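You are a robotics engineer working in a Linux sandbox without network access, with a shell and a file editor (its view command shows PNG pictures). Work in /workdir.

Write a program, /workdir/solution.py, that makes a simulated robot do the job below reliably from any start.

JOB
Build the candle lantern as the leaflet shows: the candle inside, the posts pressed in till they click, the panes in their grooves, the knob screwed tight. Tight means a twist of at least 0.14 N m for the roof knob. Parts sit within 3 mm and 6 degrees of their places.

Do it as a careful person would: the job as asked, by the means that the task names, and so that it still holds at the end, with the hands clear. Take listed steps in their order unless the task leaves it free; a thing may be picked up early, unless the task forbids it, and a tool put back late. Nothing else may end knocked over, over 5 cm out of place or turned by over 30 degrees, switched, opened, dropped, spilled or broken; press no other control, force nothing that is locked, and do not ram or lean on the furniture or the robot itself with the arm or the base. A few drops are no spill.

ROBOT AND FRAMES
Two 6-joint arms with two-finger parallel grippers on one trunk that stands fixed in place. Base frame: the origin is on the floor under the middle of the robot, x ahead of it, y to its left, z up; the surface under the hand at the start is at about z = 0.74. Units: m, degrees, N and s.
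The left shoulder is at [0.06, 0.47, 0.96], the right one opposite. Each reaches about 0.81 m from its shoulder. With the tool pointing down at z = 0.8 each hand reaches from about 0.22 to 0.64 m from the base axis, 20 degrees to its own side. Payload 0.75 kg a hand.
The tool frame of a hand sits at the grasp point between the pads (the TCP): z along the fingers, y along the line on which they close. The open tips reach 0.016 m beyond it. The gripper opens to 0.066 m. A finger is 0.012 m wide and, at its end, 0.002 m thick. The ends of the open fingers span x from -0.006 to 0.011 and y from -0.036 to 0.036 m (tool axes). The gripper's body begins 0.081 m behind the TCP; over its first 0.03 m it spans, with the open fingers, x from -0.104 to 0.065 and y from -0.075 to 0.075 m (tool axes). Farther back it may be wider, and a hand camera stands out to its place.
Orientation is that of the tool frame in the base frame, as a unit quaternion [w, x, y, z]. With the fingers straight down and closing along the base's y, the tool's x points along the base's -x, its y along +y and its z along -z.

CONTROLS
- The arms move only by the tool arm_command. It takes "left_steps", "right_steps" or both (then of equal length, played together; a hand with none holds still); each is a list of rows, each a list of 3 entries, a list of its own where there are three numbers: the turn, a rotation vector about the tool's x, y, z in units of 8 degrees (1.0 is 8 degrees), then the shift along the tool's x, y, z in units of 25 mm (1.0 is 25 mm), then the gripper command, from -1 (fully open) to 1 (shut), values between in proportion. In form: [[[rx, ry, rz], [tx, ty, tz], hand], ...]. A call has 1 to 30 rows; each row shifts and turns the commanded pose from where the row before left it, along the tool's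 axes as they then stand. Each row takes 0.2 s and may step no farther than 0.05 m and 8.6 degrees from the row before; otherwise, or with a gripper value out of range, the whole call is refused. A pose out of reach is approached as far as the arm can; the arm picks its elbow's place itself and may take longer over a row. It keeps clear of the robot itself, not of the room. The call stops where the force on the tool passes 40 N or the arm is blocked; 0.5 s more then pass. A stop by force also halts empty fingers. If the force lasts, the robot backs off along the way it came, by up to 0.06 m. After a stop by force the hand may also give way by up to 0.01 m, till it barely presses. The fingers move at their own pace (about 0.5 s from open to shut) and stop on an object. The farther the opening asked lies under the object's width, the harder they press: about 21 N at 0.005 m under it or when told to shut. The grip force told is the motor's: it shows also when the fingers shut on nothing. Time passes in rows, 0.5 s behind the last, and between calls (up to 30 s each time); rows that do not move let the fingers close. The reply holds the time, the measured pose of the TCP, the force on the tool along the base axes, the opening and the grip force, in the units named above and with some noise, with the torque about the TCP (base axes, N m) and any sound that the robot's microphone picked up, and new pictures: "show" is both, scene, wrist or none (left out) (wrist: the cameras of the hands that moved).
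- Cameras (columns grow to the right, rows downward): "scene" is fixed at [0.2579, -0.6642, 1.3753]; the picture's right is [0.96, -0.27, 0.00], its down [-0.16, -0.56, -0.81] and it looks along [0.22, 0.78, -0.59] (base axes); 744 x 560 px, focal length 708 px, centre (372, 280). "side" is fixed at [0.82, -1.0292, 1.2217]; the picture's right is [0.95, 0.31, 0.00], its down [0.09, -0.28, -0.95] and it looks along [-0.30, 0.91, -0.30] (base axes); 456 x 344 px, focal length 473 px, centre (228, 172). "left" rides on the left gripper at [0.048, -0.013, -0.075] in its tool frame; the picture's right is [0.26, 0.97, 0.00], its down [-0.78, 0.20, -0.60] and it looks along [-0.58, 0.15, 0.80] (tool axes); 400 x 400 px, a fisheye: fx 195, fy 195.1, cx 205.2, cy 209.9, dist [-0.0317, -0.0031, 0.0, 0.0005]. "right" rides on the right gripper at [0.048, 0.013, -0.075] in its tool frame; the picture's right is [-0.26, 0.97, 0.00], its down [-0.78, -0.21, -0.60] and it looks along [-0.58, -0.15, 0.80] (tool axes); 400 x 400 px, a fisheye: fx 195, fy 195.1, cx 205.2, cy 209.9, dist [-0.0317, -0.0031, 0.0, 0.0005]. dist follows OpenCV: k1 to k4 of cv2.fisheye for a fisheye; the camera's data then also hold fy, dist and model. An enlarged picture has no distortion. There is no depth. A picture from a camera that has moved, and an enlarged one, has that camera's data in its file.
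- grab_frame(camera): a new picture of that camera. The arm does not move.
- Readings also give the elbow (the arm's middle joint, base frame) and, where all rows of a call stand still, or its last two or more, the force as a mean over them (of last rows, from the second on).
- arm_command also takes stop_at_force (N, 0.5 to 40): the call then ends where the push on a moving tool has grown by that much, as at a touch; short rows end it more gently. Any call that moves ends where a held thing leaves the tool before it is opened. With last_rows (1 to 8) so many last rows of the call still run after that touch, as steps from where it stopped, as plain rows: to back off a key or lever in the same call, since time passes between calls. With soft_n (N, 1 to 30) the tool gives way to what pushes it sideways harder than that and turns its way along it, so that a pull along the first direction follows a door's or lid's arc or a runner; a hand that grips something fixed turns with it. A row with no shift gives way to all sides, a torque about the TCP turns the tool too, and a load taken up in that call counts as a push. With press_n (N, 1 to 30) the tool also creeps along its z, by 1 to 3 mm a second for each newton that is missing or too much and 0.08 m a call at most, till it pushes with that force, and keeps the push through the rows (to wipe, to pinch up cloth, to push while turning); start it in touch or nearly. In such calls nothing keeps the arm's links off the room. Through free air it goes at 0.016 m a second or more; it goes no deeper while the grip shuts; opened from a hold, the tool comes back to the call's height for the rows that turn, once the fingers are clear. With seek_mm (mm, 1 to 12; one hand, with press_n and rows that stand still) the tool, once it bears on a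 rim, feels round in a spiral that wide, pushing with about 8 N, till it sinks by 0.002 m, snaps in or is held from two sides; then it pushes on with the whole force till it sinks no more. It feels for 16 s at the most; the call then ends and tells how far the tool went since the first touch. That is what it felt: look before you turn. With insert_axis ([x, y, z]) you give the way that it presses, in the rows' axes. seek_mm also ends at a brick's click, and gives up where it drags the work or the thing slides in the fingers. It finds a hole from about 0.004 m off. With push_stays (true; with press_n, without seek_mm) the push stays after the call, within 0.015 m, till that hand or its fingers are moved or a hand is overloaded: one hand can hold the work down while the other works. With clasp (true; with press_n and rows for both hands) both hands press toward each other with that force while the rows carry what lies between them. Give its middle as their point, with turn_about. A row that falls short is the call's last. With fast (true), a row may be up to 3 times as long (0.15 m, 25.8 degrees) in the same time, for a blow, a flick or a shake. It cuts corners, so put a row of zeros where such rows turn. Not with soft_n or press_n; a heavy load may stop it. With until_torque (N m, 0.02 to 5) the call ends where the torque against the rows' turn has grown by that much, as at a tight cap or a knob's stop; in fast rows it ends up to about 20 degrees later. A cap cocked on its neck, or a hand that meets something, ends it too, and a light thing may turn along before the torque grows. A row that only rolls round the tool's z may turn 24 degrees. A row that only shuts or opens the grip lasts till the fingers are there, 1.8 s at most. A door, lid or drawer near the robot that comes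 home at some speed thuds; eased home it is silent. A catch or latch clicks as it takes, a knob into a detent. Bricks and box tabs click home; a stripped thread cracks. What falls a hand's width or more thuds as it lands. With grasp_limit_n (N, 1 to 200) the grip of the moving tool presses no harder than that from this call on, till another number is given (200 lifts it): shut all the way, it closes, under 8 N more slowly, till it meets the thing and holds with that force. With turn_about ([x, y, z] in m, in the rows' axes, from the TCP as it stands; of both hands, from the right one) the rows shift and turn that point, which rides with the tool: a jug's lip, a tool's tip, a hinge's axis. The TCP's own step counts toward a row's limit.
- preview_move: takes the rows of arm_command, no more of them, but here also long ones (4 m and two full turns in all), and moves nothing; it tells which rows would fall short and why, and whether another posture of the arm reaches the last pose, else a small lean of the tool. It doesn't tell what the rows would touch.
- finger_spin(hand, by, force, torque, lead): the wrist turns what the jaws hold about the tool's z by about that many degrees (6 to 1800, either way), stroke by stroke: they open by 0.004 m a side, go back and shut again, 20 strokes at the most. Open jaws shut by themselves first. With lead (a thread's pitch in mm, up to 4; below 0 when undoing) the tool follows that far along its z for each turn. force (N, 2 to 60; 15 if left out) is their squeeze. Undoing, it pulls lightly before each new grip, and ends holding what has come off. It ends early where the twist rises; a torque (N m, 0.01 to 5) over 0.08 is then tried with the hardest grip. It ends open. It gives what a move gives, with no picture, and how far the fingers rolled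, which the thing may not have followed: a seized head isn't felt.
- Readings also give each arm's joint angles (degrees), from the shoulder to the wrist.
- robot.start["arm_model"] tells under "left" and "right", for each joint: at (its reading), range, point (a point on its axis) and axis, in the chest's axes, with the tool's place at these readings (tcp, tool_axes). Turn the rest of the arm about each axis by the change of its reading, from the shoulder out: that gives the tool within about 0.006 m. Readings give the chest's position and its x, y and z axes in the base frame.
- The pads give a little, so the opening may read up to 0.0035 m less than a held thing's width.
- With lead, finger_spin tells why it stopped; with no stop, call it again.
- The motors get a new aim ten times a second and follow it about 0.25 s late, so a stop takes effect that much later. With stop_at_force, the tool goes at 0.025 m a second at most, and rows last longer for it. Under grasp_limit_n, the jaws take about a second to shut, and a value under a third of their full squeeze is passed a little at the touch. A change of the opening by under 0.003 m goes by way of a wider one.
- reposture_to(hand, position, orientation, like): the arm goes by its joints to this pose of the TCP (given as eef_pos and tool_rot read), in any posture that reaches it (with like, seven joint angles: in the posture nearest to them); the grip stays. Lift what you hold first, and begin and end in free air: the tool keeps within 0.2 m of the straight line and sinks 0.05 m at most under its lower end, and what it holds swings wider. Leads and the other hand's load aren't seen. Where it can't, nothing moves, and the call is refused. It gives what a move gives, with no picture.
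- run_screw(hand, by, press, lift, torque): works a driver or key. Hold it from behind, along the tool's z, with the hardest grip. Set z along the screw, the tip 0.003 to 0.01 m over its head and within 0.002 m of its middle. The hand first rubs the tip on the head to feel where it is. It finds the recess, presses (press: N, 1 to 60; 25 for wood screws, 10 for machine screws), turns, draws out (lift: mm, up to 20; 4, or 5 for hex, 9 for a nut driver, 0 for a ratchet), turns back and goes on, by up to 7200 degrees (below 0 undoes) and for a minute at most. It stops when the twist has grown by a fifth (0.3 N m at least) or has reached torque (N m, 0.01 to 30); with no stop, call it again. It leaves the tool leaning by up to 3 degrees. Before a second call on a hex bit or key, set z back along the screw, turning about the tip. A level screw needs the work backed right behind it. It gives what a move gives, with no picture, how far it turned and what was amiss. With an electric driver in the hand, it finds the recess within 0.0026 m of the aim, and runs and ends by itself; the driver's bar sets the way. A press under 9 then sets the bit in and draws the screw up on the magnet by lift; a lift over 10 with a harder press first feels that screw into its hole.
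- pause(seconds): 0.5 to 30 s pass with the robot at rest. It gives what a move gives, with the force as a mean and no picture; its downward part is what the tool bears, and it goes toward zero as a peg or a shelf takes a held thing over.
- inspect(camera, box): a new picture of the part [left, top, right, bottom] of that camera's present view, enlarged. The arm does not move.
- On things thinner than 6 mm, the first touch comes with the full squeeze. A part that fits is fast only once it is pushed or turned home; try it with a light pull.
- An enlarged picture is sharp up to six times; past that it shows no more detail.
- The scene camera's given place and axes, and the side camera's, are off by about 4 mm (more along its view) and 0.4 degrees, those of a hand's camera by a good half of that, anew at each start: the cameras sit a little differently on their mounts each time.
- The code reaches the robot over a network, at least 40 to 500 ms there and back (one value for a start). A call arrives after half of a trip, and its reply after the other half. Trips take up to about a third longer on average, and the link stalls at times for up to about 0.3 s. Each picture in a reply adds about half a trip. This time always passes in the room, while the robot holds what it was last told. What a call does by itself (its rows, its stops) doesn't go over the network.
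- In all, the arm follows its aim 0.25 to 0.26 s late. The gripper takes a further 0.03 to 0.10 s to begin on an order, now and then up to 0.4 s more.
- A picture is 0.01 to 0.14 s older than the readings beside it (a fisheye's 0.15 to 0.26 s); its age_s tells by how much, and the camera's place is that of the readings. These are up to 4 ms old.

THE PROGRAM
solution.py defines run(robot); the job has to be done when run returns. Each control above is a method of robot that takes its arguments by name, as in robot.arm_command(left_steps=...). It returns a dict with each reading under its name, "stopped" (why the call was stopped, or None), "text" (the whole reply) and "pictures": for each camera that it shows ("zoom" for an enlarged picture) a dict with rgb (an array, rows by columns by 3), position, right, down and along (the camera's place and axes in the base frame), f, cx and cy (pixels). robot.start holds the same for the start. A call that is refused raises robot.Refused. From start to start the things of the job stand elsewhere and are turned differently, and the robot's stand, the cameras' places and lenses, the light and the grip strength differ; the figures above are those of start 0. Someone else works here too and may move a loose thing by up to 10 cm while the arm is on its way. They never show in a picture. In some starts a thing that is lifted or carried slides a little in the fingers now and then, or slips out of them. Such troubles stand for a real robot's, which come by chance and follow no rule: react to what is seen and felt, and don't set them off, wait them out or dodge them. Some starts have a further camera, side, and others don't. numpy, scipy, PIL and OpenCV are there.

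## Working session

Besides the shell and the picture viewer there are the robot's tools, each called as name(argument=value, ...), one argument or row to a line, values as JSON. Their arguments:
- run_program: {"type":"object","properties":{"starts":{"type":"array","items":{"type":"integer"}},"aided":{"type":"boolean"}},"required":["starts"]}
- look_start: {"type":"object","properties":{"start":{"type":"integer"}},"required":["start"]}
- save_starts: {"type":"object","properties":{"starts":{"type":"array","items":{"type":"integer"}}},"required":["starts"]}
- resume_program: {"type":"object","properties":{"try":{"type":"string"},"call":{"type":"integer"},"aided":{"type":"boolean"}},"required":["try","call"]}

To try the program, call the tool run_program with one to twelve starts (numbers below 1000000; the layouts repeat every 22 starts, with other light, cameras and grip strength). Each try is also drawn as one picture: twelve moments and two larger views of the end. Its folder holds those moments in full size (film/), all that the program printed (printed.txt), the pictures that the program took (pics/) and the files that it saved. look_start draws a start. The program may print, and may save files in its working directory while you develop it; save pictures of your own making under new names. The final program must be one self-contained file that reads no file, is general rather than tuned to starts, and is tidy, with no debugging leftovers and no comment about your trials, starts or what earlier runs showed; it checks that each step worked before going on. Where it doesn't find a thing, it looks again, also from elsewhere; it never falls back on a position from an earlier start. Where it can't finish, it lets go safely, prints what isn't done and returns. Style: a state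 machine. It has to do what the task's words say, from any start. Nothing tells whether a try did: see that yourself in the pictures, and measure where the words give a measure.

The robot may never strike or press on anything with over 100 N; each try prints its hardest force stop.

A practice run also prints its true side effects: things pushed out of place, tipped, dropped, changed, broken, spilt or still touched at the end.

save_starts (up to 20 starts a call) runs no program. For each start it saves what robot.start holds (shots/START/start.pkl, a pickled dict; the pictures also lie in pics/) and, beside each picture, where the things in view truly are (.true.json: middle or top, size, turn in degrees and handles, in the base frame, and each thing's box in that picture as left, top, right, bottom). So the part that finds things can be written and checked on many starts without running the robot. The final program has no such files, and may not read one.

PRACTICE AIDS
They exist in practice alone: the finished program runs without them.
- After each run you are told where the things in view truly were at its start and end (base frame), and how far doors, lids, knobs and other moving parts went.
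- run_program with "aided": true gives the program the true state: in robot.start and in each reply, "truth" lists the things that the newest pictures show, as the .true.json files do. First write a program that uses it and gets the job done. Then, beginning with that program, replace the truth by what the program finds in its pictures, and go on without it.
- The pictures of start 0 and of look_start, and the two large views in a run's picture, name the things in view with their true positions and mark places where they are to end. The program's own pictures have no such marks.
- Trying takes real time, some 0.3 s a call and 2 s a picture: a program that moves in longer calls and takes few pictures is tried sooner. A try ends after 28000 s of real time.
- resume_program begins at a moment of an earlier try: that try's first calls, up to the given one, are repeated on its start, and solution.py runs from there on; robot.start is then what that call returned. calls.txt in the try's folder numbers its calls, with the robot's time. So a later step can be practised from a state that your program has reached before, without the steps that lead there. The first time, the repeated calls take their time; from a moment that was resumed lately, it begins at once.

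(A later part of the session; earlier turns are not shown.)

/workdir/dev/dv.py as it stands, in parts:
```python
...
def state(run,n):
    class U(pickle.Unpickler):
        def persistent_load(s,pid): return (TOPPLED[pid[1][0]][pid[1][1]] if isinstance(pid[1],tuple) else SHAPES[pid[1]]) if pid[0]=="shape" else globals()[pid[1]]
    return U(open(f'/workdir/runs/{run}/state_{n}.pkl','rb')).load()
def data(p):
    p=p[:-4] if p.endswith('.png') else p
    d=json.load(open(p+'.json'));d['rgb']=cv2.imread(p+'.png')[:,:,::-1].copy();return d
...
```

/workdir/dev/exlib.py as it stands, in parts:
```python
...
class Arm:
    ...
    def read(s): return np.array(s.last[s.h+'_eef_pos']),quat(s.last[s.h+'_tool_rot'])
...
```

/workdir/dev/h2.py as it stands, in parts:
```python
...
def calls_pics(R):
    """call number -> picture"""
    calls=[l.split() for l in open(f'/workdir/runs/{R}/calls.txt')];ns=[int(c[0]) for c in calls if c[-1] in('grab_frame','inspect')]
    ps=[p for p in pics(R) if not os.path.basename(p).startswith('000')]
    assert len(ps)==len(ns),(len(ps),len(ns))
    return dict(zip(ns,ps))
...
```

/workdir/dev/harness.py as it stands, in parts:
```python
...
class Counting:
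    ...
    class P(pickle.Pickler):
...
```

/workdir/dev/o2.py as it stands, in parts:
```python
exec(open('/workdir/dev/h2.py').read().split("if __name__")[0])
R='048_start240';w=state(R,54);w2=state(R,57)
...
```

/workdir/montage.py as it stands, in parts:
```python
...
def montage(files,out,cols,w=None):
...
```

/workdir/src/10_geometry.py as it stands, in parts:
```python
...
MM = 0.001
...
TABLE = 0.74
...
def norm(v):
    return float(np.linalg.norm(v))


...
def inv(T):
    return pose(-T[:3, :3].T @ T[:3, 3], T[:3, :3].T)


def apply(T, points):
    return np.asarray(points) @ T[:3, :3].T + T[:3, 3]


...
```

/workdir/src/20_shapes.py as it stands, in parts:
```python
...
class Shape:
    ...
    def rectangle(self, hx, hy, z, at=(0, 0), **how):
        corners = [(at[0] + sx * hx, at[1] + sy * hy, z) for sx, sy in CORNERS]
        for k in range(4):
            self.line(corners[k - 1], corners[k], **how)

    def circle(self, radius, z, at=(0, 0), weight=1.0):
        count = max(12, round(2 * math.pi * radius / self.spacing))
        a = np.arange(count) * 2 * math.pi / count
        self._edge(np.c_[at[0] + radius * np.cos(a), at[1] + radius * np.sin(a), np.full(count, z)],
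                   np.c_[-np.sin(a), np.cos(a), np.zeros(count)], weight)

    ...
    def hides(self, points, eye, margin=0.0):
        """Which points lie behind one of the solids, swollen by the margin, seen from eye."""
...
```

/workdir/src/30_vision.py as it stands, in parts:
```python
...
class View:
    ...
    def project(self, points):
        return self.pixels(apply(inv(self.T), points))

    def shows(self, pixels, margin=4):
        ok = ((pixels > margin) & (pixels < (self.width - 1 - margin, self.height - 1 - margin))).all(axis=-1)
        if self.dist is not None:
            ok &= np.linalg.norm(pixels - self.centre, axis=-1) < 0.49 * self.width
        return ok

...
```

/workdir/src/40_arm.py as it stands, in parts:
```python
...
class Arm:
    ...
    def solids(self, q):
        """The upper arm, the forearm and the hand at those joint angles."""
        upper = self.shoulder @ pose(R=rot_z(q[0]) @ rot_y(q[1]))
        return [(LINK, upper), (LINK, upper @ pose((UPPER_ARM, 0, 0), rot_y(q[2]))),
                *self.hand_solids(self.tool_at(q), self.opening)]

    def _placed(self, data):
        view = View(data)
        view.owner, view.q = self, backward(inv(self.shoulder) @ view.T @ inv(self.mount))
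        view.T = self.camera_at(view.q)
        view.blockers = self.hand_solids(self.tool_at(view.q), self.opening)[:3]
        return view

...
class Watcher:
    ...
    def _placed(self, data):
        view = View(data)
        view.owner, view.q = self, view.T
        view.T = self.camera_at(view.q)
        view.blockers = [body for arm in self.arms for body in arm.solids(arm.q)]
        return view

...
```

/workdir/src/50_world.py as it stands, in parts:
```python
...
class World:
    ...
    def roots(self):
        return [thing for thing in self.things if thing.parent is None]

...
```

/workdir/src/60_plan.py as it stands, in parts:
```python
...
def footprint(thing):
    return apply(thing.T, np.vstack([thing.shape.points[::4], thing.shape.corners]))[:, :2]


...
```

```bash
cd /workdir; cat src/30_vision.py; cat dev/y2.py; cat dev/h2.py; cat dev/b1.py
```

```text
# ---------------------------------------------------------------- pictures and edge fitting

EDGE_TRUST = 0.5
WIDTHS = np.array([0.6, 0.45, 0.35])


class View:
    """A picture with its lens; T is the camera's pose (x right, y down, z along the view)."""

    def __init__(self, data):
        self.rgb = np.ascontiguousarray(data["rgb"])
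        self.height, self.width = self.rgb.shape[:2]
        self.f = np.array([data["f"], data.get("fy", data["f"])])
        self.centre = np.array([data["cx"], data["cy"]]) - 0.5
        self.dist = data.get("dist") if data.get("model") == "fisheye" else None
        axes = np.array([data["right"], data["down"], data["along"]], float).T
        self.T = pose(data["position"], Rotation.from_matrix(axes).as_matrix())
        self.tone = cv2.GaussianBlur(np.sqrt(self.rgb.astype(np.float32) + 12) * 16, (0, 0), 0.7)
        self.blockers = []
        self.owner = self.q = None
        self._slopes = {}

    def _bent(self, theta):
        k, t2 = self.dist, theta * theta
        return theta * (1 + t2 * (k[0] + t2 * (k[1] + t2 * (k[2] + t2 * k[3]))))

    def pixels(self, local):
        """Pixels of points given in the camera's frame."""
        if self.dist is None:
            return local[..., :2] / np.maximum(local[..., 2:], 1e-4) * self.f + self.centre
        r = np.maximum(np.hypot(local[..., :1], local[..., 1:2]), 1e-9)
        return local[..., :2] / r * self._bent(np.arctan2(r, local[..., 2:])) * self.f + self.centre

    def project(self, points):
        return self.pixels(apply(inv(self.T), points))

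    def shows(self, pixels, margin=4):
        ok = ((pixels > margin) & (pixels < (self.width - 1 - margin, self.height - 1 - margin))).all(axis=-1)
        if self.dist is not None:
            ok &= np.linalg.norm(pixels - self.centre, axis=-1) < 0.49 * self.width
        return ok

    def box(self, points):
        """A box of the picture's proportions, within the picture, round those points."""
        pixels, size = self.project(points), np.array([self.width, self.height])
        share = np.clip(((pixels.max(0) - pixels.min(0) + 16) / size).max(), 1 / 6, 0.95 if self.dist is None else 0.7)
        corner = np.clip((pixels.max(0) + pixels.min(0) - share * size) / 2, 0, (1 - share) * size)
        return [int(a) for a in np.r_[corner, corner + share * size]]

    def slopes(self, blur):
        """The colour gradient's structure tensor (xx, xy, yy) at that blur."""
        if blur not in self._slopes:
            smooth = cv2.GaussianBlur(self.tone, (0, 0), blur)
            gx, gy = (cv2.Sobel(smooth, cv2.CV_32F, *d) * (0.125 * math.hypot(blur, 1)) for d in ((1, 0), (0, 1)))
            self._slopes[blur] = np.dstack([(gx * gx).sum(2), (gx * gy).sum(2), (gy * gy).sum(2)])
        return self._slopes[blur]


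class Outline:
    """The edge points of some bodies that a view shows, in the frame of the group that they form."""

    def __init__(self, view, group, T, others=(), margin=0.0):
        eye = view.T[:3, 3]
        placed = [(shape, T @ local) for shape, local in group]
        columns = []
        for k, (shape, local) in enumerate(group):
            points, tangents, weights, ids = shape.samples(apply(inv(T @ local), eye))
            columns.append((apply(local, points), tangents @ local[:3, :3].T, weights, ids + 10000 * k))
        self.view = view
        self.points, self.tangents, self.weights, self.ids = (np.concatenate(c) for c in zip(*columns))
        world = apply(T, self.points)
        keep = view.shows(view.project(world)) & (apply(inv(view.T), world)[:, 2] > 0.01)
        for k, (shape, where) in enumerate(placed + [body for body in others if not body[0].clear] + view.blockers):
            back = inv(where)
            keep[keep] = ~shape.hides(apply(back, world[keep]), apply(back, eye), margin * (k >= len(placed)))
        self._keep(keep)
        self.lay(T)
        self._keep(self.stretch > 0.2 * view.f[0] / np.linalg.norm(apply(T, self.points) - eye, axis=1))
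        self.lay(T)

    def _keep(self, keep):
        self.points, self.tangents, self.weights, self.ids = (
            a[keep] for a in (self.points, self.tangents, self.weights, self.ids))

    def __len__(self):
        return len(self.points)

    def at(self, T):
        return self.view.project(apply(T, self.points))

    def lay(self, T):
        self.pixels = self.at(T)
        along = self.view.project(apply(T, self.points + self.tangents * 1e-4)) - self.pixels
        self.stretch = np.linalg.norm(along, axis=1) / 1e-4
        self.along = along / np.maximum(self.stretch, 1e-9)[:, None] / 1e-4
        self.normals = self.along[:, ::-1] * (1, -1)

    def crowding(self, limit=2.5):
        """True where another edge runs alongside within so many pixels, so that the two blur together."""
        pairs = cKDTree(self.pixels).query_pairs(10, output_type="ndarray")
        a, b = pairs.T
        close = ((self.ids[a] != self.ids[b]) & (np.abs((self.along[a] * self.along[b]).sum(1)) > 0.95)
                 & (np.abs(((self.pixels[a] - self.pixels[b]) * self.normals[a]).sum(1)) < limit))
        crowded = np.zeros(len(self), bool)
        crowded[a[close]] = crowded[b[close]] = True
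        return crowded

    def scores(self, poses, blur):
        """How well the picture's edges match the outline at each of the poses, from 0 to 1."""
        if len(self) < 5:
            return np.zeros(len(poses))
        every = slice(None, None, 1 + len(self) // 260)
        local = inv(self.view.T) @ np.asarray(poses)
        pixels = self.view.pixels(self.points[every] @ local[:, :3, :3].transpose(0, 2, 1) + local[:, None, :3, 3])
        u = np.clip(np.rint(pixels[..., 0]).astype(int), 0, self.view.width - 1)
        v = np.clip(np.rint(pixels[..., 1]).astype(int), 0, self.view.height - 1)
        s = self.view.slopes(blur)[v, u]
        nx, ny = self.normals[every].T
        across = np.maximum(s[..., 0] * nx * nx + 2 * s[..., 1] * nx * ny + s[..., 2] * ny * ny, 0)
        total = s[..., 0] + s[..., 2] + 1e-6
        size = np.sqrt(across)
        return (size / (size + 6) * (across / total) ** 3) @ self.weights[every] / self.weights[every].sum()

    def find_edges(self, reach, floor=2.0):
        """For each point, the offsets along its normal and the strengths of the clearest edges nearby."""
        steps = np.arange(-reach - 1.5, reach + 1.6, 0.5)
        line = self.pixels[:, None] + steps[:, None] * self.normals[:, None]
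        profile = 0
        for side in (-1.5, 0, 1.5):
            grid = (line + side * self.along[:, None]).astype(np.float32)
            profile = profile + cv2.remap(self.view.tone, grid, None, cv2.INTER_CUBIC,
                                          borderMode=cv2.BORDER_REPLICATE) / 3
        slope = np.linalg.norm(profile[:, 2:] - profile[:, :-2], axis=2)
        before, here, after = slope[:, :-2], slope[:, 1:-1], slope[:, 2:]
        peak = (here >= before) & (here > after) & (here > floor)
        offsets = steps[2:-2] + 0.25 * (after - before) / np.maximum(2 * here - before - after, 1e-6)
        strengths = np.where(peak, here, 0)
        best = np.argsort(-strengths, axis=1)[:, :4]
        return np.take_along_axis(offsets, best, 1), np.take_along_axis(strengths, best, 1)


class Evidence:
    """The picture's edges near an outline, and the step toward them that they ask of the group."""

    def __init__(self, outline, reach):
        self.outline = outline
        self.weights = outline.weights * np.where(outline.crowding(), 0.3, 1.0)
        self.offsets, self.strengths = outline.find_edges(reach)

    def weigh(self, T, width):
        """Gives the information, the pull, and the weight of the points that lie on an edge."""
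        o = self.outline
        camera = inv(o.view.T) @ T
        local = apply(camera, o.points)
        now = o.view.pixels(local)
        across = np.stack([((o.view.pixels(local + axis * 1e-5) - now) * o.normals).sum(1) / 1e-5
                           for axis in camera[:3, :3].T], axis=1)
        J = np.hstack([across, np.cross(o.points, across)])
        misses = self.offsets - ((now - o.pixels) * o.normals).sum(1)[:, None]
        likely = self.strengths / (self.strengths + 8) * np.exp(-0.5 * (misses / width) ** 2)
        share = likely / (likely.sum(1, keepdims=True) + 0.06) * self.weights[:, None] * EDGE_TRUST
        hits = self.weights @ ((np.abs(misses) < 1.0) & (self.strengths > 0)).any(1)
        return J.T @ (J * share.sum(1)[:, None]), J.T @ (share * misses).sum(1), hits


class Fit:
    """A fitted pose, the number of outline points in view, the share of them on edges, and how clear these are."""

    def __init__(self, T, count=0, support=0.0, match=0.0):
        self.T, self.count, self.support, self.match = T, count, support, match


def refine(views, group, T, spread, others=(), reaches=(6, 4, 2.5, 2), play=(0,) * 6):
    """Fits a rigid group's pose to the edges.

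    spread: how far it may lie from T along each of its own axes; play: a step that it may take besides.
    """
    prior, stiffness = T, np.linalg.inv(np.diag(np.square(spread)) + np.outer(play, play))
    for reach in reaches:
        outlines = [Outline(view, group, T, others) for view in views]
        found = [Evidence(outline, reach) for outline in outlines if len(outline) >= 5]
        if not found:
            return Fit(T)
        for width in WIDTHS * reach:
            information, pull, hits = (sum(column) for column in zip(*(e.weigh(T, width) for e in found)))
            T = nudged(T, np.linalg.solve(information + stiffness, pull + stiffness @ gap(T, prior)))
    return Fit(T, sum(len(e.weights) for e in found), hits / sum(e.weights.sum() for e in found),
               mean_scores(outlines, [T], 1)[0])


def mean_scores(outlines, poses, blur, least=1):
    """The outlines' scores, weighed by their lengths; points short of the least number count as misses."""
    return sum(o.scores(poses, blur) * len(o) for o in outlines) / max(sum(len(o) for o in outlines), least)


def sweep(views, group, T, radius, step, yaws=(0.0,), others=(), blur=1.5):
    """The best match of the outline among level shifts and turns of T, and its score."""
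    span = np.arange(-radius, radius + 1e-9, step)
    shifts = np.array([(x, y, 0) for x in span for y in span if math.hypot(x, y) < radius + step / 2])
    best = (-1.0, T)
    for yaw in yaws:
        start = pose(T[:3, 3], rot_z(yaw) @ T[:3, :3])
        poses = np.repeat(start[None], len(shifts), axis=0)
        poses[:, :3, 3] += shifts
        scores = mean_scores([Outline(view, group, start, others) for view in views], poses, blur)
        if scores.max() > best[0]:
            best = (scores.max(), poses[scores.argmax()])
    return best[1], best[0]

exec(open('/workdir/dev/dv.py').read()); machine()
import re
def calls_pics(R):
    """call number -> picture"""
    calls=[l.split() for l in open(f'/workdir/runs/{R}/calls.txt')];ns=[int(c[0]) for c in calls if c[-1] in('grab_frame','inspect')]
    ps=[p for p in pics(R) if not os.path.basename(p).startswith('000')]
    assert len(ps)==len(ns),(len(ps),len(ns))
    return dict(zip(ns,ps))
if __name__=='__main__':
    R='033_start13';P=calls_pics(R);w=state(R,439) if os.path.exists(f'runs/{R}/state_439.pkl') else state(R,max(int(re.findall(r'\d+',f)[-1]) for f in glob.glob(f'runs/{R}/state_*') if int(re.findall(r'\d+',f)[-1])<448))
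    arm=w.arms[1];arm.opening=.033;ims=[]
    for n in [k for k in P if 448<k<515]:print(n,P[n][-14:],end='; ')
    for n in (451,453,468,485,502,513):
        v=arm._placed(data(P[n]));g,o=w.world.group(w.base);ims.append(draw(v,[(g,w.base.T)],1.5))
    montage(ims,'tmp/a.png',3)
exec(open('/workdir/dev/dv.py').read())
seen={}
for d in sorted(glob.glob('runs/04[368]_start*')):
    n=int(d.split('start')[1])%22
    if n in seen: continue
    seen[n]=d
xs=np.arange(0.2,0.8,0.005);ys=np.arange(-0.45,-0.1,0.005)
G_=np.array([(x,y,0.74) for x in xs for y in ys])
for n,d in sorted(seen.items()):
    out=[]
    for z in (0.74,0.77):
        v=load(d+'/pics/000_scene.png');P=G_.copy();P[:,2]=z;px=v.project(P);ok=v.shows(px,1);c=v.rgb[np.rint(px[ok,1]).astype(int),np.rint(px[ok,0]).astype(int)].astype(float)
        b=P[ok][c[:,2]>c[:,0]*1.3+10]
        out.append((b[:,0].min().round(2),b[:,0].max().round(2),b[:,1].max().round(3)) if len(b) else None)
    print(n,out)
```

```bash
cd /workdir; cat src/20_shapes.py; cat dev/dv.py; cat dev/o1.py; ls runs | tail -40
```

```text
# ---------------------------------------------------------------- the parts' shapes

class Shape:
    """Edges, round flanks and convex solids of a part. Given in mm, kept in m; z is up from its seat."""

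    def __init__(self, spacing=3.0, clear=False):
        self.spacing, self.clear = spacing, clear
        self.corners = np.zeros((0, 3))
        self.points = np.zeros((0, 3))
        self.tangents = np.zeros((0, 3))
        self.weights = np.zeros(0)
        self.ids = np.zeros(0, int)
        self.flanks = []
        self.solids = []
        self.middle, self.radius = np.zeros(3), 0.0
        self.tilt, self.stance = 0.0, np.eye(4)

    def _edge(self, points, tangents, weight):
        self.ids = np.r_[self.ids, np.full(len(points), len(self.ids))]
        self.points = np.vstack([self.points, points * MM])
        self.tangents = np.vstack([self.tangents, tangents])
        self.weights = np.r_[self.weights, np.full(len(points), weight)]

    def line(self, a, b, weight=1.0, trim=1.0, spacing=None):
        a, b = np.array(a, float), np.array(b, float)
        length = norm(b - a)
        count = max(2, round((length - 2 * trim) / (spacing or self.spacing)) + 1)
        along = np.linspace(trim, length - trim, count)[:, None]
        self._edge(a + unit(b - a) * along, np.tile(unit(b - a), (count, 1)), weight)

    def rectangle(self, hx, hy, z, at=(0, 0), **how):
        corners = [(at[0] + sx * hx, at[1] + sy * hy, z) for sx, sy in CORNERS]
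        for k in range(4):
            self.line(corners[k - 1], corners[k], **how)

    def circle(self, radius, z, at=(0, 0), weight=1.0):
        count = max(12, round(2 * math.pi * radius / self.spacing))
        a = np.arange(count) * 2 * math.pi / count
        self._edge(np.c_[at[0] + radius * np.cos(a), at[1] + radius * np.sin(a), np.full(count, z)],
                   np.c_[-np.sin(a), np.cos(a), np.zeros(count)], weight)

    def flank(self, radius, low, high, at=(0, 0), weight=1.0):
        heights = np.linspace(low, high, max(3, round((high - low) / self.spacing) + 1))
        self.flanks.append((np.array(at) * MM, radius * MM, heights * MM, weight))

    def hull(self, corners):
        corners = np.array(corners, float) * MM
        self.solids.append(np.unique(ConvexHull(corners).equations.round(7), axis=0))
        self.corners = np.vstack([self.corners, corners])
        self.middle = (self.corners.min(0) + self.corners.max(0)) / 2
        self.radius = np.linalg.norm(self.corners - self.middle, axis=1).max()

    def block(self, hx, hy, low, high, at=(0, 0)):
        self.hull([(at[0] + sx * hx, at[1] + sy * hy, z) for sx, sy in CORNERS for z in (low, high)])

    def drum(self, radius, low, high):
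        self.hull([(radius * math.cos(a), radius * math.sin(a), z)
                   for a in np.arange(12) * math.pi / 6 for z in (low, high)])

    def toppled(self, tilt):
        """The same part leaning by tilt toward x, with its middle over the origin and its lowest point at z = 0."""
        other, R = copy.copy(self), rot_y(tilt)
        other.tilt, other.stance = tilt, pose(-R @ self.middle * (1, 1, 0) - UP * (self.corners @ R[2]).min(), R)
        other.points, other.corners = apply(other.stance, self.points), apply(other.stance, self.corners)
        other.middle, other.tangents = apply(other.stance, self.middle), self.tangents @ R.T
        other.solids = [planes @ inv(other.stance) for planes in self.solids]
        return other

    def samples(self, eye):
        """Edge points with tangents, weights and edge numbers; round flanks as seen from eye."""
        parts = [(self.points, self.tangents, self.weights, self.ids)]
        for k, (at, radius, heights, weight) in enumerate(self.flanks):
            d = apply(inv(self.stance), eye)[:2] - at
            if norm(d) > 1.05 * radius:
                for side in (-1, 1):
                    a = math.atan2(d[1], d[0]) + side * math.acos(radius / norm(d))
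                    xy = at + radius * np.array([math.cos(a), math.sin(a)])
                    n = len(heights)
                    points = apply(self.stance, np.c_[np.tile(xy, (n, 1)), heights])
                    tangents = np.tile(self.stance[:3, 2], (n, 1))
                    parts.append((points, tangents, np.full(n, weight), np.full(n, -4 * k - side - 2)))
        return [np.concatenate(column) for column in zip(*parts)]

    def hides(self, points, eye, margin=0.0):
        """Which points lie behind one of the solids, swollen by the margin, seen from eye."""
        hidden = np.zeros(len(points), bool)
        rays = eye - points
        share = np.clip(((self.middle - points) * rays).sum(1) / (rays * rays).sum(1), 0, 1)
        if not (np.linalg.norm(points + share[:, None] * rays - self.middle, axis=1) < self.radius + margin).any():
            return hidden
        for planes in self.solids:
            depth = points @ planes[:, :3].T + planes[:, 3] + 0.15 * MM - margin
            rate = rays @ planes[:, :3].T
            rate[np.abs(rate) < 1e-12] = 1e-12
            t = -depth / rate
            enter = np.where(rate < 0, t, 0).max(axis=1)
            leave = np.where(rate > 0, t, 1).min(axis=1)
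            hidden |= np.maximum(enter, 0) < np.minimum(leave, 1)
        return hidden

    def distance(self, points):
        """How near the nearest of the points comes to the solids, at the least."""
        if not len(points):
            return 1.0
        return min((points @ planes[:, :3].T + planes[:, 3]).max(axis=1).min() for planes in self.solids)


CORNERS = ((1, 1), (-1, 1), (-1, -1), (1, -1))
POST_SPAN = 44.0
BASE_TOP = 24.0
RECESS_DEPTH = 4.0
SOCKET_FLOOR = 3.0
POST_TOP = 102.0
TENON = 12.0
FRAME_TOP = 12.0
SPIGOT = 7.0
CHIMNEY_TOP = 55.0
STUD_TOP = 64.0
THREAD = 6.0
RACK_SPAN = 30.0
RACK_TOP = 20.0
SLOTS = (-60.0, -20.0, 20.0, 60.0)
SLOT_FLOOR = 6.0


def base_shape():
    s = Shape(4.0)
    s.rectangle(66, 66, BASE_TOP, trim=7)
    s.rectangle(66, 66, 0, trim=7, weight=0.4)
    s.circle(23.7, BASE_TOP)
    for sx, sy in CORNERS:
        s.rectangle(5.3, 5.3, BASE_TOP, (sx * POST_SPAN, sy * POST_SPAN), trim=2, spacing=2)
    s.block(66, 62, 0, BASE_TOP)
    s.block(62, 66, 0, BASE_TOP)
    return s


def socket_shape():
    s = Shape(2.5)
    s.circle(23, 16)
    s.circle(21.4, 16, weight=0.5)
    s.circle(23, 0.3, weight=0.7)
    s.flank(23, 2, 14)
    s.drum(23.3, 0, 15.6)
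    return s


def candle_shape():
    s = Shape(2.5)
    s.circle(18, 62, weight=0.7)
    s.circle(19.5, 60.6, weight=0.5)
    s.circle(19.5, 1, weight=0.7)
    s.flank(19.5, 4, 58)
    s.drum(19.7, 0, 60.6)
    return s


def wick_shape():
    s = Shape(0.7)
    s.flank(0.8, 63.5, 68)
    return s


def post_shape():
    s = Shape(4.0)
    for sx, sy in CORNERS:
        s.line((9 * sx, 9 * sy, 0), (9 * sx, 9 * sy, POST_TOP), trim=3)
        s.block(3.4, 3.4, 0, POST_TOP, (5.6 * sx, 5.6 * sy))
        for a, b in ((9, 2.2), (2.2, 9)):
            s.line((a * sx, b * sy, 0), (a * sx, b * sy, POST_TOP - 8), trim=3)
        for z, inner in ((0, 2.2), (POST_TOP, 3.4)):
            s.line((9 * sx, inner * sy, z), (9 * sx, 9 * sy, z), spacing=1.5)
            s.line((inner * sx, 9 * sy, z), (9 * sx, 9 * sy, z), spacing=1.5)
    s.block(5, 5, 0, POST_TOP)
    s.flank(3, POST_TOP + 1.5, POST_TOP + 6.5)
    return s


def pane_shape():
    """The pane stands along x; y is through the glass."""
    s = Shape(2.0, clear=True)
    corners = [(38.5, 0), (38.5, 100), (-38.5, 100), (-38.5, 0)]
    for (x0, z0), (x1, z1) in zip(corners, corners[1:] + corners[:1]):
        s.line((x0, -1.5, z0), (x0, 1.5, z0), trim=0.8, spacing=0.35)
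        for y in (-1.5, 1.5):
            s.line((x0, y, z0), (x1, y, z1), trim=1.5)
    s.block(38.5, 1.5, 0, 100)
    return s


def frame_shape():
    s = Shape(3.5)
    for z, weight in ((FRAME_TOP, 1.0), (0, 0.5)):
        s.rectangle(55, 55, z, trim=6, weight=weight)
        s.rectangle(33, 33, z, trim=2, weight=weight)
    for sx, sy in CORNERS:
        s.circle(3.7, FRAME_TOP, (sx * POST_SPAN, sy * POST_SPAN))
    for side in (-44, 44):
        s.block(11, 52, 0, FRAME_TOP, (side, 0))
        s.block(52, 11, 0, FRAME_TOP, (0, side))
    return s


def roof_shape():
    s = Shape(3.5)
    eaves, ridge = SPIGOT + 3.5, 33.5
    s.rectangle(58, 58, eaves, trim=3)
    s.rectangle(58, 58, SPIGOT, trim=3, weight=0.5)
    s.rectangle(19.7, 19.7, ridge, trim=3, weight=0.4)
    for sx, sy in CORNERS:
        s.line((58 * sx, 58 * sy, eaves), (19.7 * sx, 19.7 * sy, ridge), trim=4, weight=0.6)
    s.circle(16.2, CHIMNEY_TOP - 0.4, weight=0.4)
    s.flank(17, ridge + 2, CHIMNEY_TOP - 3, weight=0.6)
    s.flank(3, CHIMNEY_TOP + 1.5, STUD_TOP - 2)
    s.circle(2.4, STUD_TOP - 0.3, weight=0.4)
    s.hull([(h * sx, h * sy, z) for sx, sy in CORNERS for h, z in ((58, SPIGOT), (58, eaves), (19.7, ridge))])
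    s.drum(17, ridge, CHIMNEY_TOP - 1)
    return s


def knob_shape():
    s = Shape(2.0)
    s.circle(13.3, 19.3)
    s.circle(11, 21.9, weight=0.5)
    s.circle(13.3, 9.7)
    s.circle(9, 0.3, weight=0.4)
    s.flank(13.3, 11, 18)
    s.drum(13.5, 9.7, 19.3)
    s.drum(11.2, 18, 21.9)
    s.drum(9, 0, 10)
    return s


def post_rack_shape():
    s = Shape(4.0)
    s.rectangle(52, 52, RACK_TOP, trim=7)
    s.rectangle(52, 52, 0, trim=7, weight=0.5)
    s.block(52, 48, 0, RACK_TOP)
    s.block(48, 52, 0, RACK_TOP)
    return s


def pane_rack_shape():
    """The slots run along x."""
    s = Shape(4.0)
    s.rectangle(52, 78, 24, trim=7)
    s.rectangle(52, 78, 0, trim=7, weight=0.5)
    for y in SLOTS:
        for side in (-2, 2):
            s.line((-40, y + side, 24), (40, y + side, 24), trim=3, weight=0.6, spacing=6)
    s.block(52, 74, 0, 24)
    s.block(48, 78, 0, 24)
    return s


def finger_shape(side):
    """One finger in the tool's axes, its pad at y = 0."""
    s = Shape()
    rings = ((17, -7, 10, 3), (-42, -14, 25, 24), (-72, -18, 27, 26))
    s.hull([(x, side * y, z) for z, back, front, thick in rings for x in (back, front) for y in (-0.5, thick)])
    s.hull([(x, side * y, z) for x in (15, 33) for y in (2, 23) for z in (-43, -66)])
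    return s


def palm_shape():
    """The fingers' rail, the bracket behind it and the wrist, in the tool's axes."""
    s = Shape()
    s.block(29, 76, -97, -73, (3, 0))
    s.block(42, 26, -140, -96, (-66, 0))
    s.block(36, 36, -230, -97)
    return s


def lens_shape(side):
    s = Shape()
    s.block(13, 13, -95, -69, (54, -13 * side))
    return s


def link_shape(length):
    s = Shape()
    s.hull([(x, 35 * sy, 35 * sz) for x in (-45, length + 45) for sy, sz in CORNERS])
    return s


def plate_shape():
    """The plate on which the arms stand, in the base frame."""
    s = Shape(15.0)
    s.line((181, -600, 824), (181, 600, 824))
    s.block(100, 600, 780, 824, (81, 0))
    return s


FINGERS = {side: finger_shape(side) for side in (-1, 1)}
LENSES = {side: lens_shape(side) for side in (-1, 1)}
PALM = palm_shape()
WICK = wick_shape()
LINK = link_shape(300)
PLATE = plate_shape()
SHAPES = {"base": base_shape(), "socket": socket_shape(), "candle": candle_shape(), "post": post_shape(),
          "pane": pane_shape(), "frame": frame_shape(), "roof": roof_shape(), "knob": knob_shape(),
          "post rack": post_rack_shape(), "pane rack": pane_rack_shape()}
# The other ways in which a round part that has fallen may come to rest.
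TOPPLED = {kind: [SHAPES[kind].toppled(tilt * DEG) for tilt in tilts]
           for kind, tilts in {"knob": (90, 61, 180), "candle": (90,)}.items()}
import glob,json,pickle,os,sys
for _f in sorted(glob.glob('/workdir/src/[1-8]*.py')): exec(compile(open(_f).read(),_f,'exec'))
np.set_printoptions(precision=4,suppress=True,linewidth=200)
sys.path.insert(0,'/workdir')
from montage import montage
def load(p):
    p=p[:-4] if p.endswith('.png') else p
    d=json.load(open(p+'.json'));d['rgb']=cv2.imread(p+'.png')[:,:,::-1].copy();return View(d)
NAMES={'lantern base':'base','candle socket':'socket','red pillar candle':'candle','amber glass pane':'pane','top frame':'frame','lantern roof':'roof','lantern post':'post','roof knob':'knob','post rack':'post rack','pane rack':'pane rack'}
def truth_of(things):
    out={}
    for t in things:
        if t['name'] in NAMES:
            n=NAMES[t['name']];z=t['foot_top_z'][0]+(TENON*MM if n=='post' else 0)
            out.setdefault(n,[]).append(upright(t['centre'][0],t['centre'][1],z,t['yaw']*DEG))
    return out
def truth(s):
    L=[]
    for f in glob.glob(f'/workdir/shots/{s}/pics/*.true.json'):
        for t in json.load(open(f))['things']:
            if not any(t['name']==u['name'] and t['centre']==u['centre'] for u in L): L.append(t)
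    return truth_of(L)
def G(n): return [(SHAPES[n],np.eye(4))]
def draw(view,items,scale=2,others=(),crop=False):
    im=cv2.resize(view.rgb[:,:,::-1],None,fx=scale,fy=scale,interpolation=cv2.INTER_CUBIC);allp=[]
    for k,(g,T) in enumerate(items):
        o=Outline(view,g,T,list(others)+[(s,T2@l) for j,(g2,T2) in enumerate(items) if j!=k for s,l in g2])
        for p in o.pixels:
            q=(p+0.5)*scale-0.5;allp.append(q);cv2.circle(im,tuple(np.rint(q*16).astype(int)),16,[(255,255,0),(0,255,0),(255,0,255),(255,80,80)][k%4],-1,cv2.LINE_AA,4)
    if crop and allp:
        a=np.maximum(np.min(allp,0)-25,0).astype(int);b=(np.max(allp,0)+25).astype(int);im=im[a[1]:b[1],a[0]:b[0]]
    return im
def show(T): return f"[{T[0,3]*1000:.1f} {T[1,3]*1000:.1f} {T[2,3]*1000:.1f}] yaw {yaw_of(T)/DEG:.1f} lean {np.round(T[:2,2]/DEG,1)}"
def grid(view,g,T,r=0.02,st=0.001,blur=1.5,yaws=(0,)):
    a=np.arange(-r,r+1e-9,st);best=None
    for y in yaws:
        T0=T@pose(R=rot_z(y*DEG));P=np.array([shifted(T0,(x,yy,0)) for x in a for yy in a]);s=Outline(view,g,T0).scores(P,blur)
        if best is None or s.max()>best[0]: best=(s.max(),P[s.argmax()])
    return best[1]
class FakeRobot:
    def __init__(s,start): s.start=pickle.load(open(f'/workdir/shots/{start}/start.pkl','rb'))
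def world_from(tr,noise=0,rng=np.random.default_rng(0)):
    w=World();common=np.r_[rng.normal(0,3*noise,2),0]
    def nz(T): return nudged(shifted(T,common),np.r_[rng.normal(0,noise,2),0,0,0,rng.normal(0,noise*8)])
    for n in tr:
        if n not in('post','pane'): w.one(n).put(nz(pose((*tr[n][0][:2,3],TABLE),tr[n][0][:3,:3])));w.one(n).home=w.one(n).T
    w.edge=.255
    return w
def fmt(g): return f"{np.round(g[:3]*1000,2)} {np.round(g[3:]/DEG,2)}"
def state(run,n):
    class U(pickle.Unpickler):
        def persistent_load(s,pid): return (TOPPLED[pid[1][0]][pid[1][1]] if isinstance(pid[1],tuple) else SHAPES[pid[1]]) if pid[0]=="shape" else globals()[pid[1]]
    return U(open(f'/workdir/runs/{run}/state_{n}.pkl','rb')).load()
def data(p):
    p=p[:-4] if p.endswith('.png') else p
    d=json.load(open(p+'.json'));d['rgb']=cv2.imread(p+'.png')[:,:,::-1].copy();return d
def machine():
    g=globals();src=''.join(l for l in open('/workdir/src/90_machine.py') if not l.rstrip().endswith('#D'));exec(compile(src,'90','exec'),g)
def pics(run,cam=None):
    """pictures in order of the calls that took them"""
    return [f for f in sorted(glob.glob(f'/workdir/runs/{run}/pics/*.png')) if cam is None or cam in os.path.basename(f)]
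"""offline: o1.py run call ... -> what decide() does"""
import sys,os
os.makedirs('/tmp/o1',exist_ok=True); os.chdir('/tmp/o1')
exec(open('/workdir/solution.py').read())
import builtins
print=builtins.print
def load(run,call): return undump(open(f'/workdir/runs/{run}/state_{call}.pkl','rb').read(),None)
if __name__=="__main__":
  for a in sys.argv[1:]:
    run,call=a.split(':'); w=load(run,call)
    try: st=w.decide()
    except Trouble as e: print(a,e); continue
    if st=='drag': h=w.haul; print(a,st,h.thing.kind,(h.way[-1]-h.way[0])/(MM,MM,DEG),h.carry.arm.name,round(h.carry.merit,2),round(pull_share(h.carry.arm,h.way),2),show(h.goal))
    else: j=w.job; print(a,st,j.thing.kind,j.arm.name,round(j.carry.merit,2),bool(j.seat),show(j.thing.T),'->',show(j.goal))
037_start82
037_start83
038_start80
039_start76
040_start76
041_start77
042_start77
043_start108
043_start109
043_start86
043_start87
043_start90
043_start92
044_start108
045_start87
046_start110
046_start111
046_start113
046_start115
046_start116
046_start117
046_start118
046_start119
046_start120
046_start121
046_start122
046_start131
047_start113
048_start220
048_start222
048_start224
048_start233
048_start234
048_start235
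048_start236
048_start237
048_start238
048_start239
048_start240
048_start241
```

```bash
cd /workdir; cat dev/sheet.py; cat montage.py; python3 - <<'E'
exec(open('/workdir/dev/dv.py').read())
ims=[cv2.imread(f'runs/{r}/pics/000_scene.png') for r in ('048_start241','048_start233','048_start240','046_start113','046_start118','048_start222')]
montage(ims,'tmp/a.jpg',3)
E
```

```text
import sys,cv2,numpy as np
run=sys.argv[1]; out=sys.argv[2]; names=sys.argv[3:]
ims=[]
for n in names:
    im=cv2.imread(f'/workdir/runs/{run}/pics/{n}.png') if not n.startswith('v') else cv2.imread(f'/workdir/runs/{run}/{n}.jpg')
    h,w=im.shape[:2]; im=cv2.resize(im,(int(w*440/h),440)); 
    c=np.zeros((440,440,3),np.uint8); x=max(0,(im.shape[1]-440)//2); im=im[:,x:x+440]; c[:,:im.shape[1]]=im
    cv2.putText(c,n,(5,20),0,.7,(255,255,255),2); ims.append(c)
while len(ims)%3: ims.append(np.zeros_like(ims[0]))
cv2.imwrite(out,np.vstack([np.hstack(ims[i:i+3]) for i in range(0,len(ims),3)]))
import sys,cv2,numpy as np
def montage(files,out,cols,w=None):
    ims=[cv2.imread(f) if isinstance(f,str) else f for f in files]
    if w: ims=[cv2.resize(i,(w,int(i.shape[0]*w/i.shape[1])),interpolation=cv2.INTER_AREA) for i in ims]
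    H=max(i.shape[0] for i in ims);W=max(i.shape[1] for i in ims)
    rows=(len(ims)+cols-1)//cols
    M=np.zeros((rows*H,cols*W,3),np.uint8)
    for k,i in enumerate(ims):
        M[k//cols*H:k//cols*H+i.shape[0],k%cols*W:k%cols*W+i.shape[1]]=i
    cv2.imwrite(out,M)
if __name__=='__main__':
    montage(sys.argv[4:],sys.argv[1],int(sys.argv[2]),int(sys.argv[3]) or None)
```

View /workdir/tmp/a.jpg

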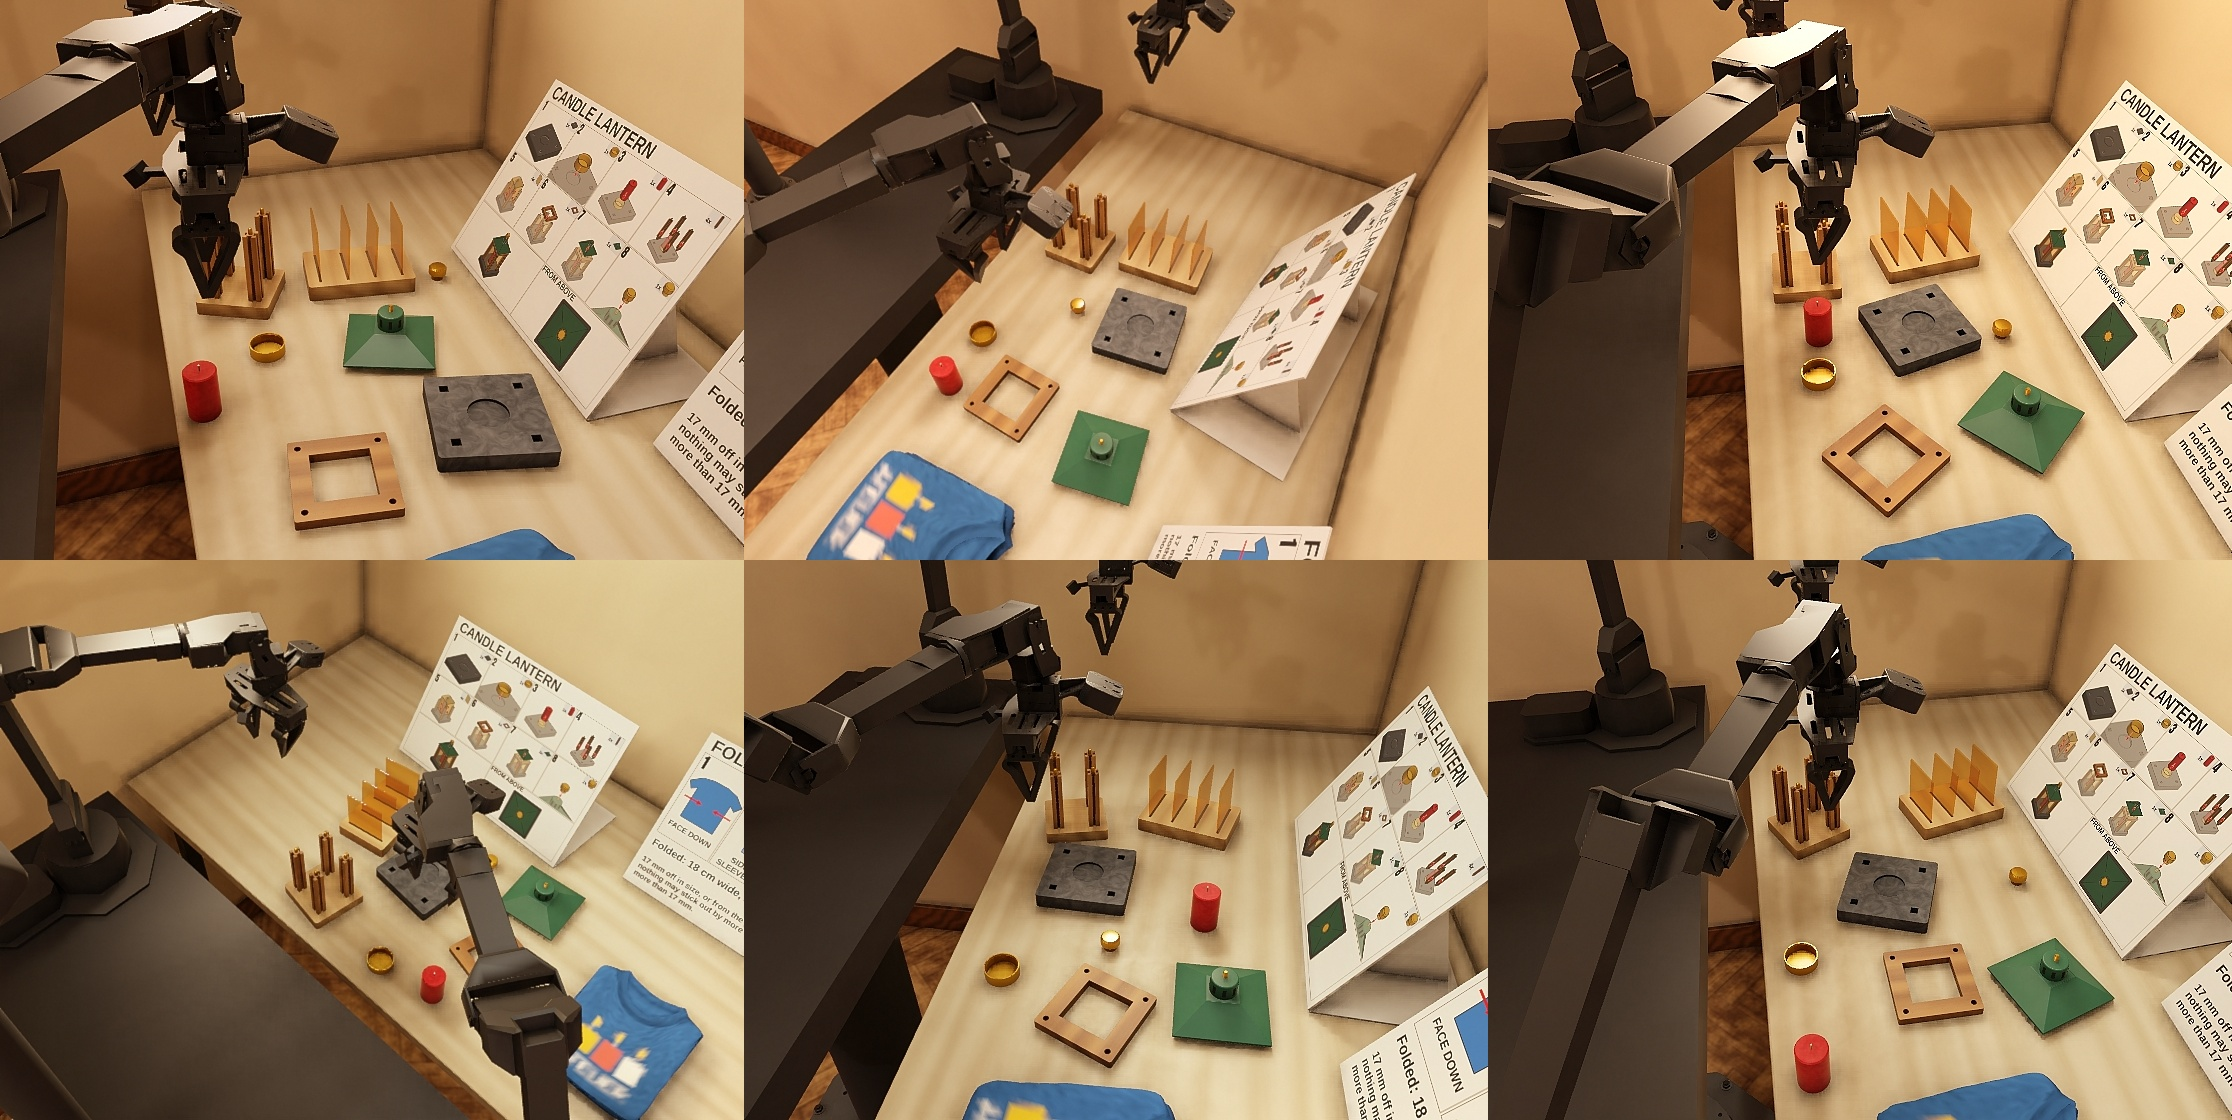

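```bash
cd /workdir; ls runs/048_start241 | head -20; head -60 runs/048_start241/calls.txt | tr '\n' ';'; echo; ls runs/048_start241/pics | head -30; sed -n 1,60p runs/048_start241/log.txt | cut -c1-160; cat dev/harness* 2>/dev/null | head -5; cat build.py
```

```text
calls.txt
film
film.png
log.txt
pics
printed.txt
solution.py
state_120.pkl
state_166.pkl
state_193.pkl
state_216.pkl
state_243.pkl
state_270.pkl
state_299.pkl
state_324.pkl
state_337.pkl
state_368.pkl
state_395.pkl
state_424.pkl
state_459.pkl
1 0.1 s grab_frame;2 0.5 s inspect;3 3.7 s arm_command;4 7.6 s arm_command;5 11.5 s arm_command;6 11.7 s grab_frame;7 12.0 s inspect;8 47.4 s arm_command;9 47.6 s grab_frame;10 50.8 s arm_command;11 51.0 s grab_frame;12 55.4 s arm_command;13 55.6 s grab_frame;14 59.0 s arm_command;15 59.2 s grab_frame;16 63.0 s arm_command;17 63.2 s grab_frame;18 68.3 s arm_command;19 68.5 s grab_frame;20 74.3 s arm_command;21 74.5 s grab_frame;22 79.7 s arm_command;23 84.6 s arm_command;24 84.8 s grab_frame;25 91.6 s arm_command;26 98.1 s arm_command;27 98.3 s grab_frame;28 103.3 s arm_command;29 108.0 s arm_command;30 111.7 s arm_command;31 111.9 s grab_frame;32 115.1 s arm_command;33 115.3 s grab_frame;34 119.8 s arm_command;35 119.9 s grab_frame;36 123.3 s arm_command;37 123.5 s grab_frame;38 127.3 s arm_command;39 127.5 s grab_frame;40 132.6 s arm_command;41 132.8 s grab_frame;42 138.6 s arm_command;43 138.8 s grab_frame;44 144.2 s arm_command;45 144.4 s grab_frame;46 151.2 s arm_command;47 157.7 s arm_command;48 157.9 s grab_frame;49 192.9 s arm_command;50 197.6 s arm_command;51 197.8 s grab_frame;52 198.1 s inspect;53 202.1 s arm_command;54 202.3 s grab_frame;55 202.6 s inspect;56 207.8 s arm_command;57 208.0 s grab_frame;58 208.3 s inspect;59 212.9 s arm_command;60 213.1 s grab_frame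;
000_left.json
000_left.png
000_right.json
000_right.png
000_scene.json
000_scene.png
000_side.json
000_side.png
001_scene.json
001_scene.png
002_zoom.json
002_zoom.png
007_scene.json
007_scene.png
008_zoom.json
008_zoom.png
011_right.json
011_right.png
013_right.json
013_right.png
016_right.json
016_right.png
018_right.json
018_right.png
021_right.json
021_right.png
024_right.json
024_right.png
027_right.json
027_right.png
-- survey #0 t=0.0
  search base 0.79/0.49 [634.7 -86.5 740.2] yaw 75.9 lean [-0.1 -0.1]
  find base [(0.79, None)]
  search frame 0.71/0.40 [455.4 -114.8 740.3] yaw 81.3 lean [-0.  -0.2]
  find frame [(0.71, None)]
  search roof 0.76/0.41 [581.9 97.8 740.1] yaw 69.0 lean [-0.  -0.1]
  find roof [(0.76, None)]
  search post rack 0.62/0.50 [416.7 277.6 740.2] yaw 64.1 lean [ 0.1 -0.1]
  find post rack [(0.62, None)]
  search pane rack 0.57/0.54 [592.5 276.5 740.1] yaw 82.1 lean [ 0.  -0.1]
  find pane rack [(0.57, None)]
  search candle 0.78/0.42 [331.4 42.8 740.0] yaw 0.0 lean [-0.  0.]
  find candle [(0.78, None)]
  search socket 0.77/0.65 [424.8 134.1 740.0] yaw 0.1 lean [-0.  0.]
  find socket [(0.77, None)]
  search knob 0.54/0.43 [707.6 240.0 740.0] yaw 0.0 lean [ 0. -0.]
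  find knob [(0.54, None)]
  review base 0.62 5065 [-0.03  0.06  0.12] [-0.11 -0.01  0.  ]
  review frame 0.63 5173 [-0.02  0.01 -0.02] [-0.01 -0.05  0.  ]
  review roof 0.63 5829 [ 0.09 -0.06 -0.38] [ 0.04 -0.02  0.03]
  review post rack 0.58 7959 [-0.08 -0.02  0.17] [-0.04 -0.03 -0.01]
  review pane rack 0.54 3135 [-0.14  0.04  0.19] [-0.04 -0.07 -0.03]
  search candle 0.78/0.34 [326.3 40.6 740.6] yaw 15.6 lean [ 0. -0.]
  search candle 0.55/0.53 [261.0 239.5 740.0] yaw 0.2 lean [ 0. -0.]
  seek candle 0.61 2151 [ 0.4  -0.34  1.25] [-0.63  0.02 13.79]
  find candle [(0.78, None), (0.55, None), (0.61, None)]
  search socket 0.80/0.34 [419.0 131.5 739.4] yaw -18.0 lean [ 0. -0.]
  seek socket 0.55 2172 [-0.43 -0.26 -1.48] [-1.25 -0.19 -4.84]
  find socket [(0.8, None), (0.55, None)]
  search knob 0.52/0.30 [699.3 236.9 739.9] yaw 0.0 lean [-0. -0.]
  search knob 0.61/0.48 [701.7 240.1 739.9] yaw -127.6 lean [0. 0.]
  seek knob 0.48 1072 [ 0.55  2.07 -0.61] [ 6.85 -1.56  0.63]
  find knob [(0.52, None), (0.61, None), (0.49, None)]
  supports {'base': 0.92, 'frame': 0.95, 'roof': 0.82, 'post rack': 0.78, 'pane rack': 0.9, 'candle': 0.81, 'socket': 0.79, 'knob': 0.7}
left [-0.8  0.2 -0.1  2.6  2.  -2.2  0.5 -0.9  2.5  0.1 -0.1 -0.   1.2 -2.6 -2.3  0.1 -0.2 -0.2]
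right [-0.2 -0.1 -0.   0.8  1.8  5.3  2.1 -1.5  1.2  0.2  0.1 -0.  -0.   0.6  0.7  0.1 -0.   0.1]
  edge 0.292 0.83 0.29
== state 48 decide t=157.7 cpu=123
-- examine #48 t=157.7
  stance 0 (1.51, -15)
  stance 90 (0.61, -15)
== state 55 decide t=202.1 cpu=125
-- examine #55 t=202.1
  stance 0 (1.36, -130)
  stance 90 (0.73, -11)
  stance 61 (0.82, 152)
  stance 180 (1.02, -132)
== state 61 decide t=212.9 cpu=126
-- fetch #61 t=212.9
  plan frame table 0.99 right [407.1 -107.1 758.5] yaw 90.0 lean [0. 0.] -> [485.5 -161.5 758.5] yaw 0.0 lean [0. 0.]
  track frame 0.83 0.66 236 [-0.48  0.56  0.33] [-0.03  0.   -0.03]
  other base 0.7 93
  other roof 0.71 111
  other post rack 0.57 358
  other pane rack 0.52 259
    settle 2 [-1.2 -1.9 -1.2] [ 47. -33.  68.  -1.  54. -40.] [-0.05  0.65  0.25  0.3  -0.43  0.09] [-2.9 -4.2  0.4]
    settle 3 [-0.9 -0.2  0.1] [ 47. -33.  68.  -1.  53. -40.] [-0.05  0.68  0.19  0.22 -0.44  0.11] [ 0.9  1.7 -0.3]
  pinch frame miss [-0.9 -0.2  0.1] opening 21.3
  hold 0.91 0.73 157 [ 0.14  1.04 -0.9 ] [ 0.21 -0.26 -0.07] 21.3
-- carry #72 t=241.6


# ================================================================ DEV
import pickle, time, os, traceback
np.set_printoptions(precision=4, suppress=True, linewidth=200)
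"""build.py [experiment.py [run_dir call]] : writes solution.py"""
import glob,sys,base64
s=''.join(open(f).read() for f in sorted(glob.glob('/workdir/src/*.py')))
if len(sys.argv)>1:
    s+=open('/workdir/dev/harness.py').read()
    if len(sys.argv)>2:
        s+="import base64\nSTATE=base64.b64decode(%r)\nCALL=%s\n"%(base64.b64encode(open(f'/workdir/runs/{sys.argv[2]}/state_{sys.argv[3]}.pkl','rb').read()),sys.argv[3])
    else: s+="STATE=None\nCALL=0\n"
    s+=open(sys.argv[1]).read()
if len(sys.argv)==1: s=''.join(l for l in s.splitlines(True) if not l.rstrip().endswith('#D'))
compile(s,'solution.py','exec')
open('/workdir/solution.py','w').write(s)
```

```bash
cd /workdir; cat >> src/55_find.py <<'E'


def find_clutter(views, world):
    """Points of the table that are covered by something other than the kit: most views show them in a strange tint."""
    points = np.array([(x, y, TABLE) for x in np.arange(world.edge + 0.01, 0.7, 0.01) for y in np.arange(-0.34, 0.54, 0.01)])
    seen, strange = np.zeros((2, len(points)))
    for view in views:
        pixels = view.project(points)
        shown = view.shows(pixels) & (apply(inv(view.T), points)[:, 2] > 0.01)
        for shape, T in world.solids() + view.blockers:
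            shown[shown] = ~shape.hides(apply(inv(T), points[shown]), apply(inv(T), view.T[:3, 3]), 4 * MM)
        if shown.sum() > 100:
            u, v = np.rint(pixels[shown]).astype(int).T
            tints = view.tone[v, u] / view.tone[v, u].sum(1, keepdims=True)
            strange[shown] += np.linalg.norm(tints - np.median(tints, axis=0), axis=1) > 0.05
            seen += shown
    return points[(seen >= 2) & (strange > 0.6 * seen), :2]
E
cat > dev/c1.py <<'E'
exec(open('/workdir/dev/h2.py').read().split("if __name__")[0])
ims=[]
for R in sorted(os.path.basename(d) for d in glob.glob('runs/04[68]_start*')):
    n=min(int(re.findall(r'\d+',f)[-1]) for f in glob.glob(f'runs/{R}/state_*'))
    w=state(R,n);P=calls_pics(R);views=[]
    for k,p in P.items():
        if k>n: continue
        cam=os.path.basename(p)[4:-4]
        if cam in('left','right'): a=w.arms[cam=='right'];a.opening=.066;views.append(a._placed(data(p)))
        elif cam=='zoom' and k>5: v=w.scene._placed(data(p));views.append(v)
    c=find_clutter(views,w.world)
    im=np.full((450,300,3),255,np.uint8)
    f=lambda p:(int((p[0]-.2)*500),int((.55-p[1])*500))
    for p in c: cv2.circle(im,f(p),2,(255,0,0),-1)
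    for t in w.world.roots():
        for p in footprint(t): cv2.circle(im,f(p),1,(0,0,0),-1)
    cv2.putText(im,R,(3,14),0,.5,(0,0,255),1);cv2.rectangle(im,(0,0),(299,449),(0,0,0));ims.append(im)
montage(ims,'tmp/a.png',8)
E
python3 dev/c1.py
```

```text
(no output)
```

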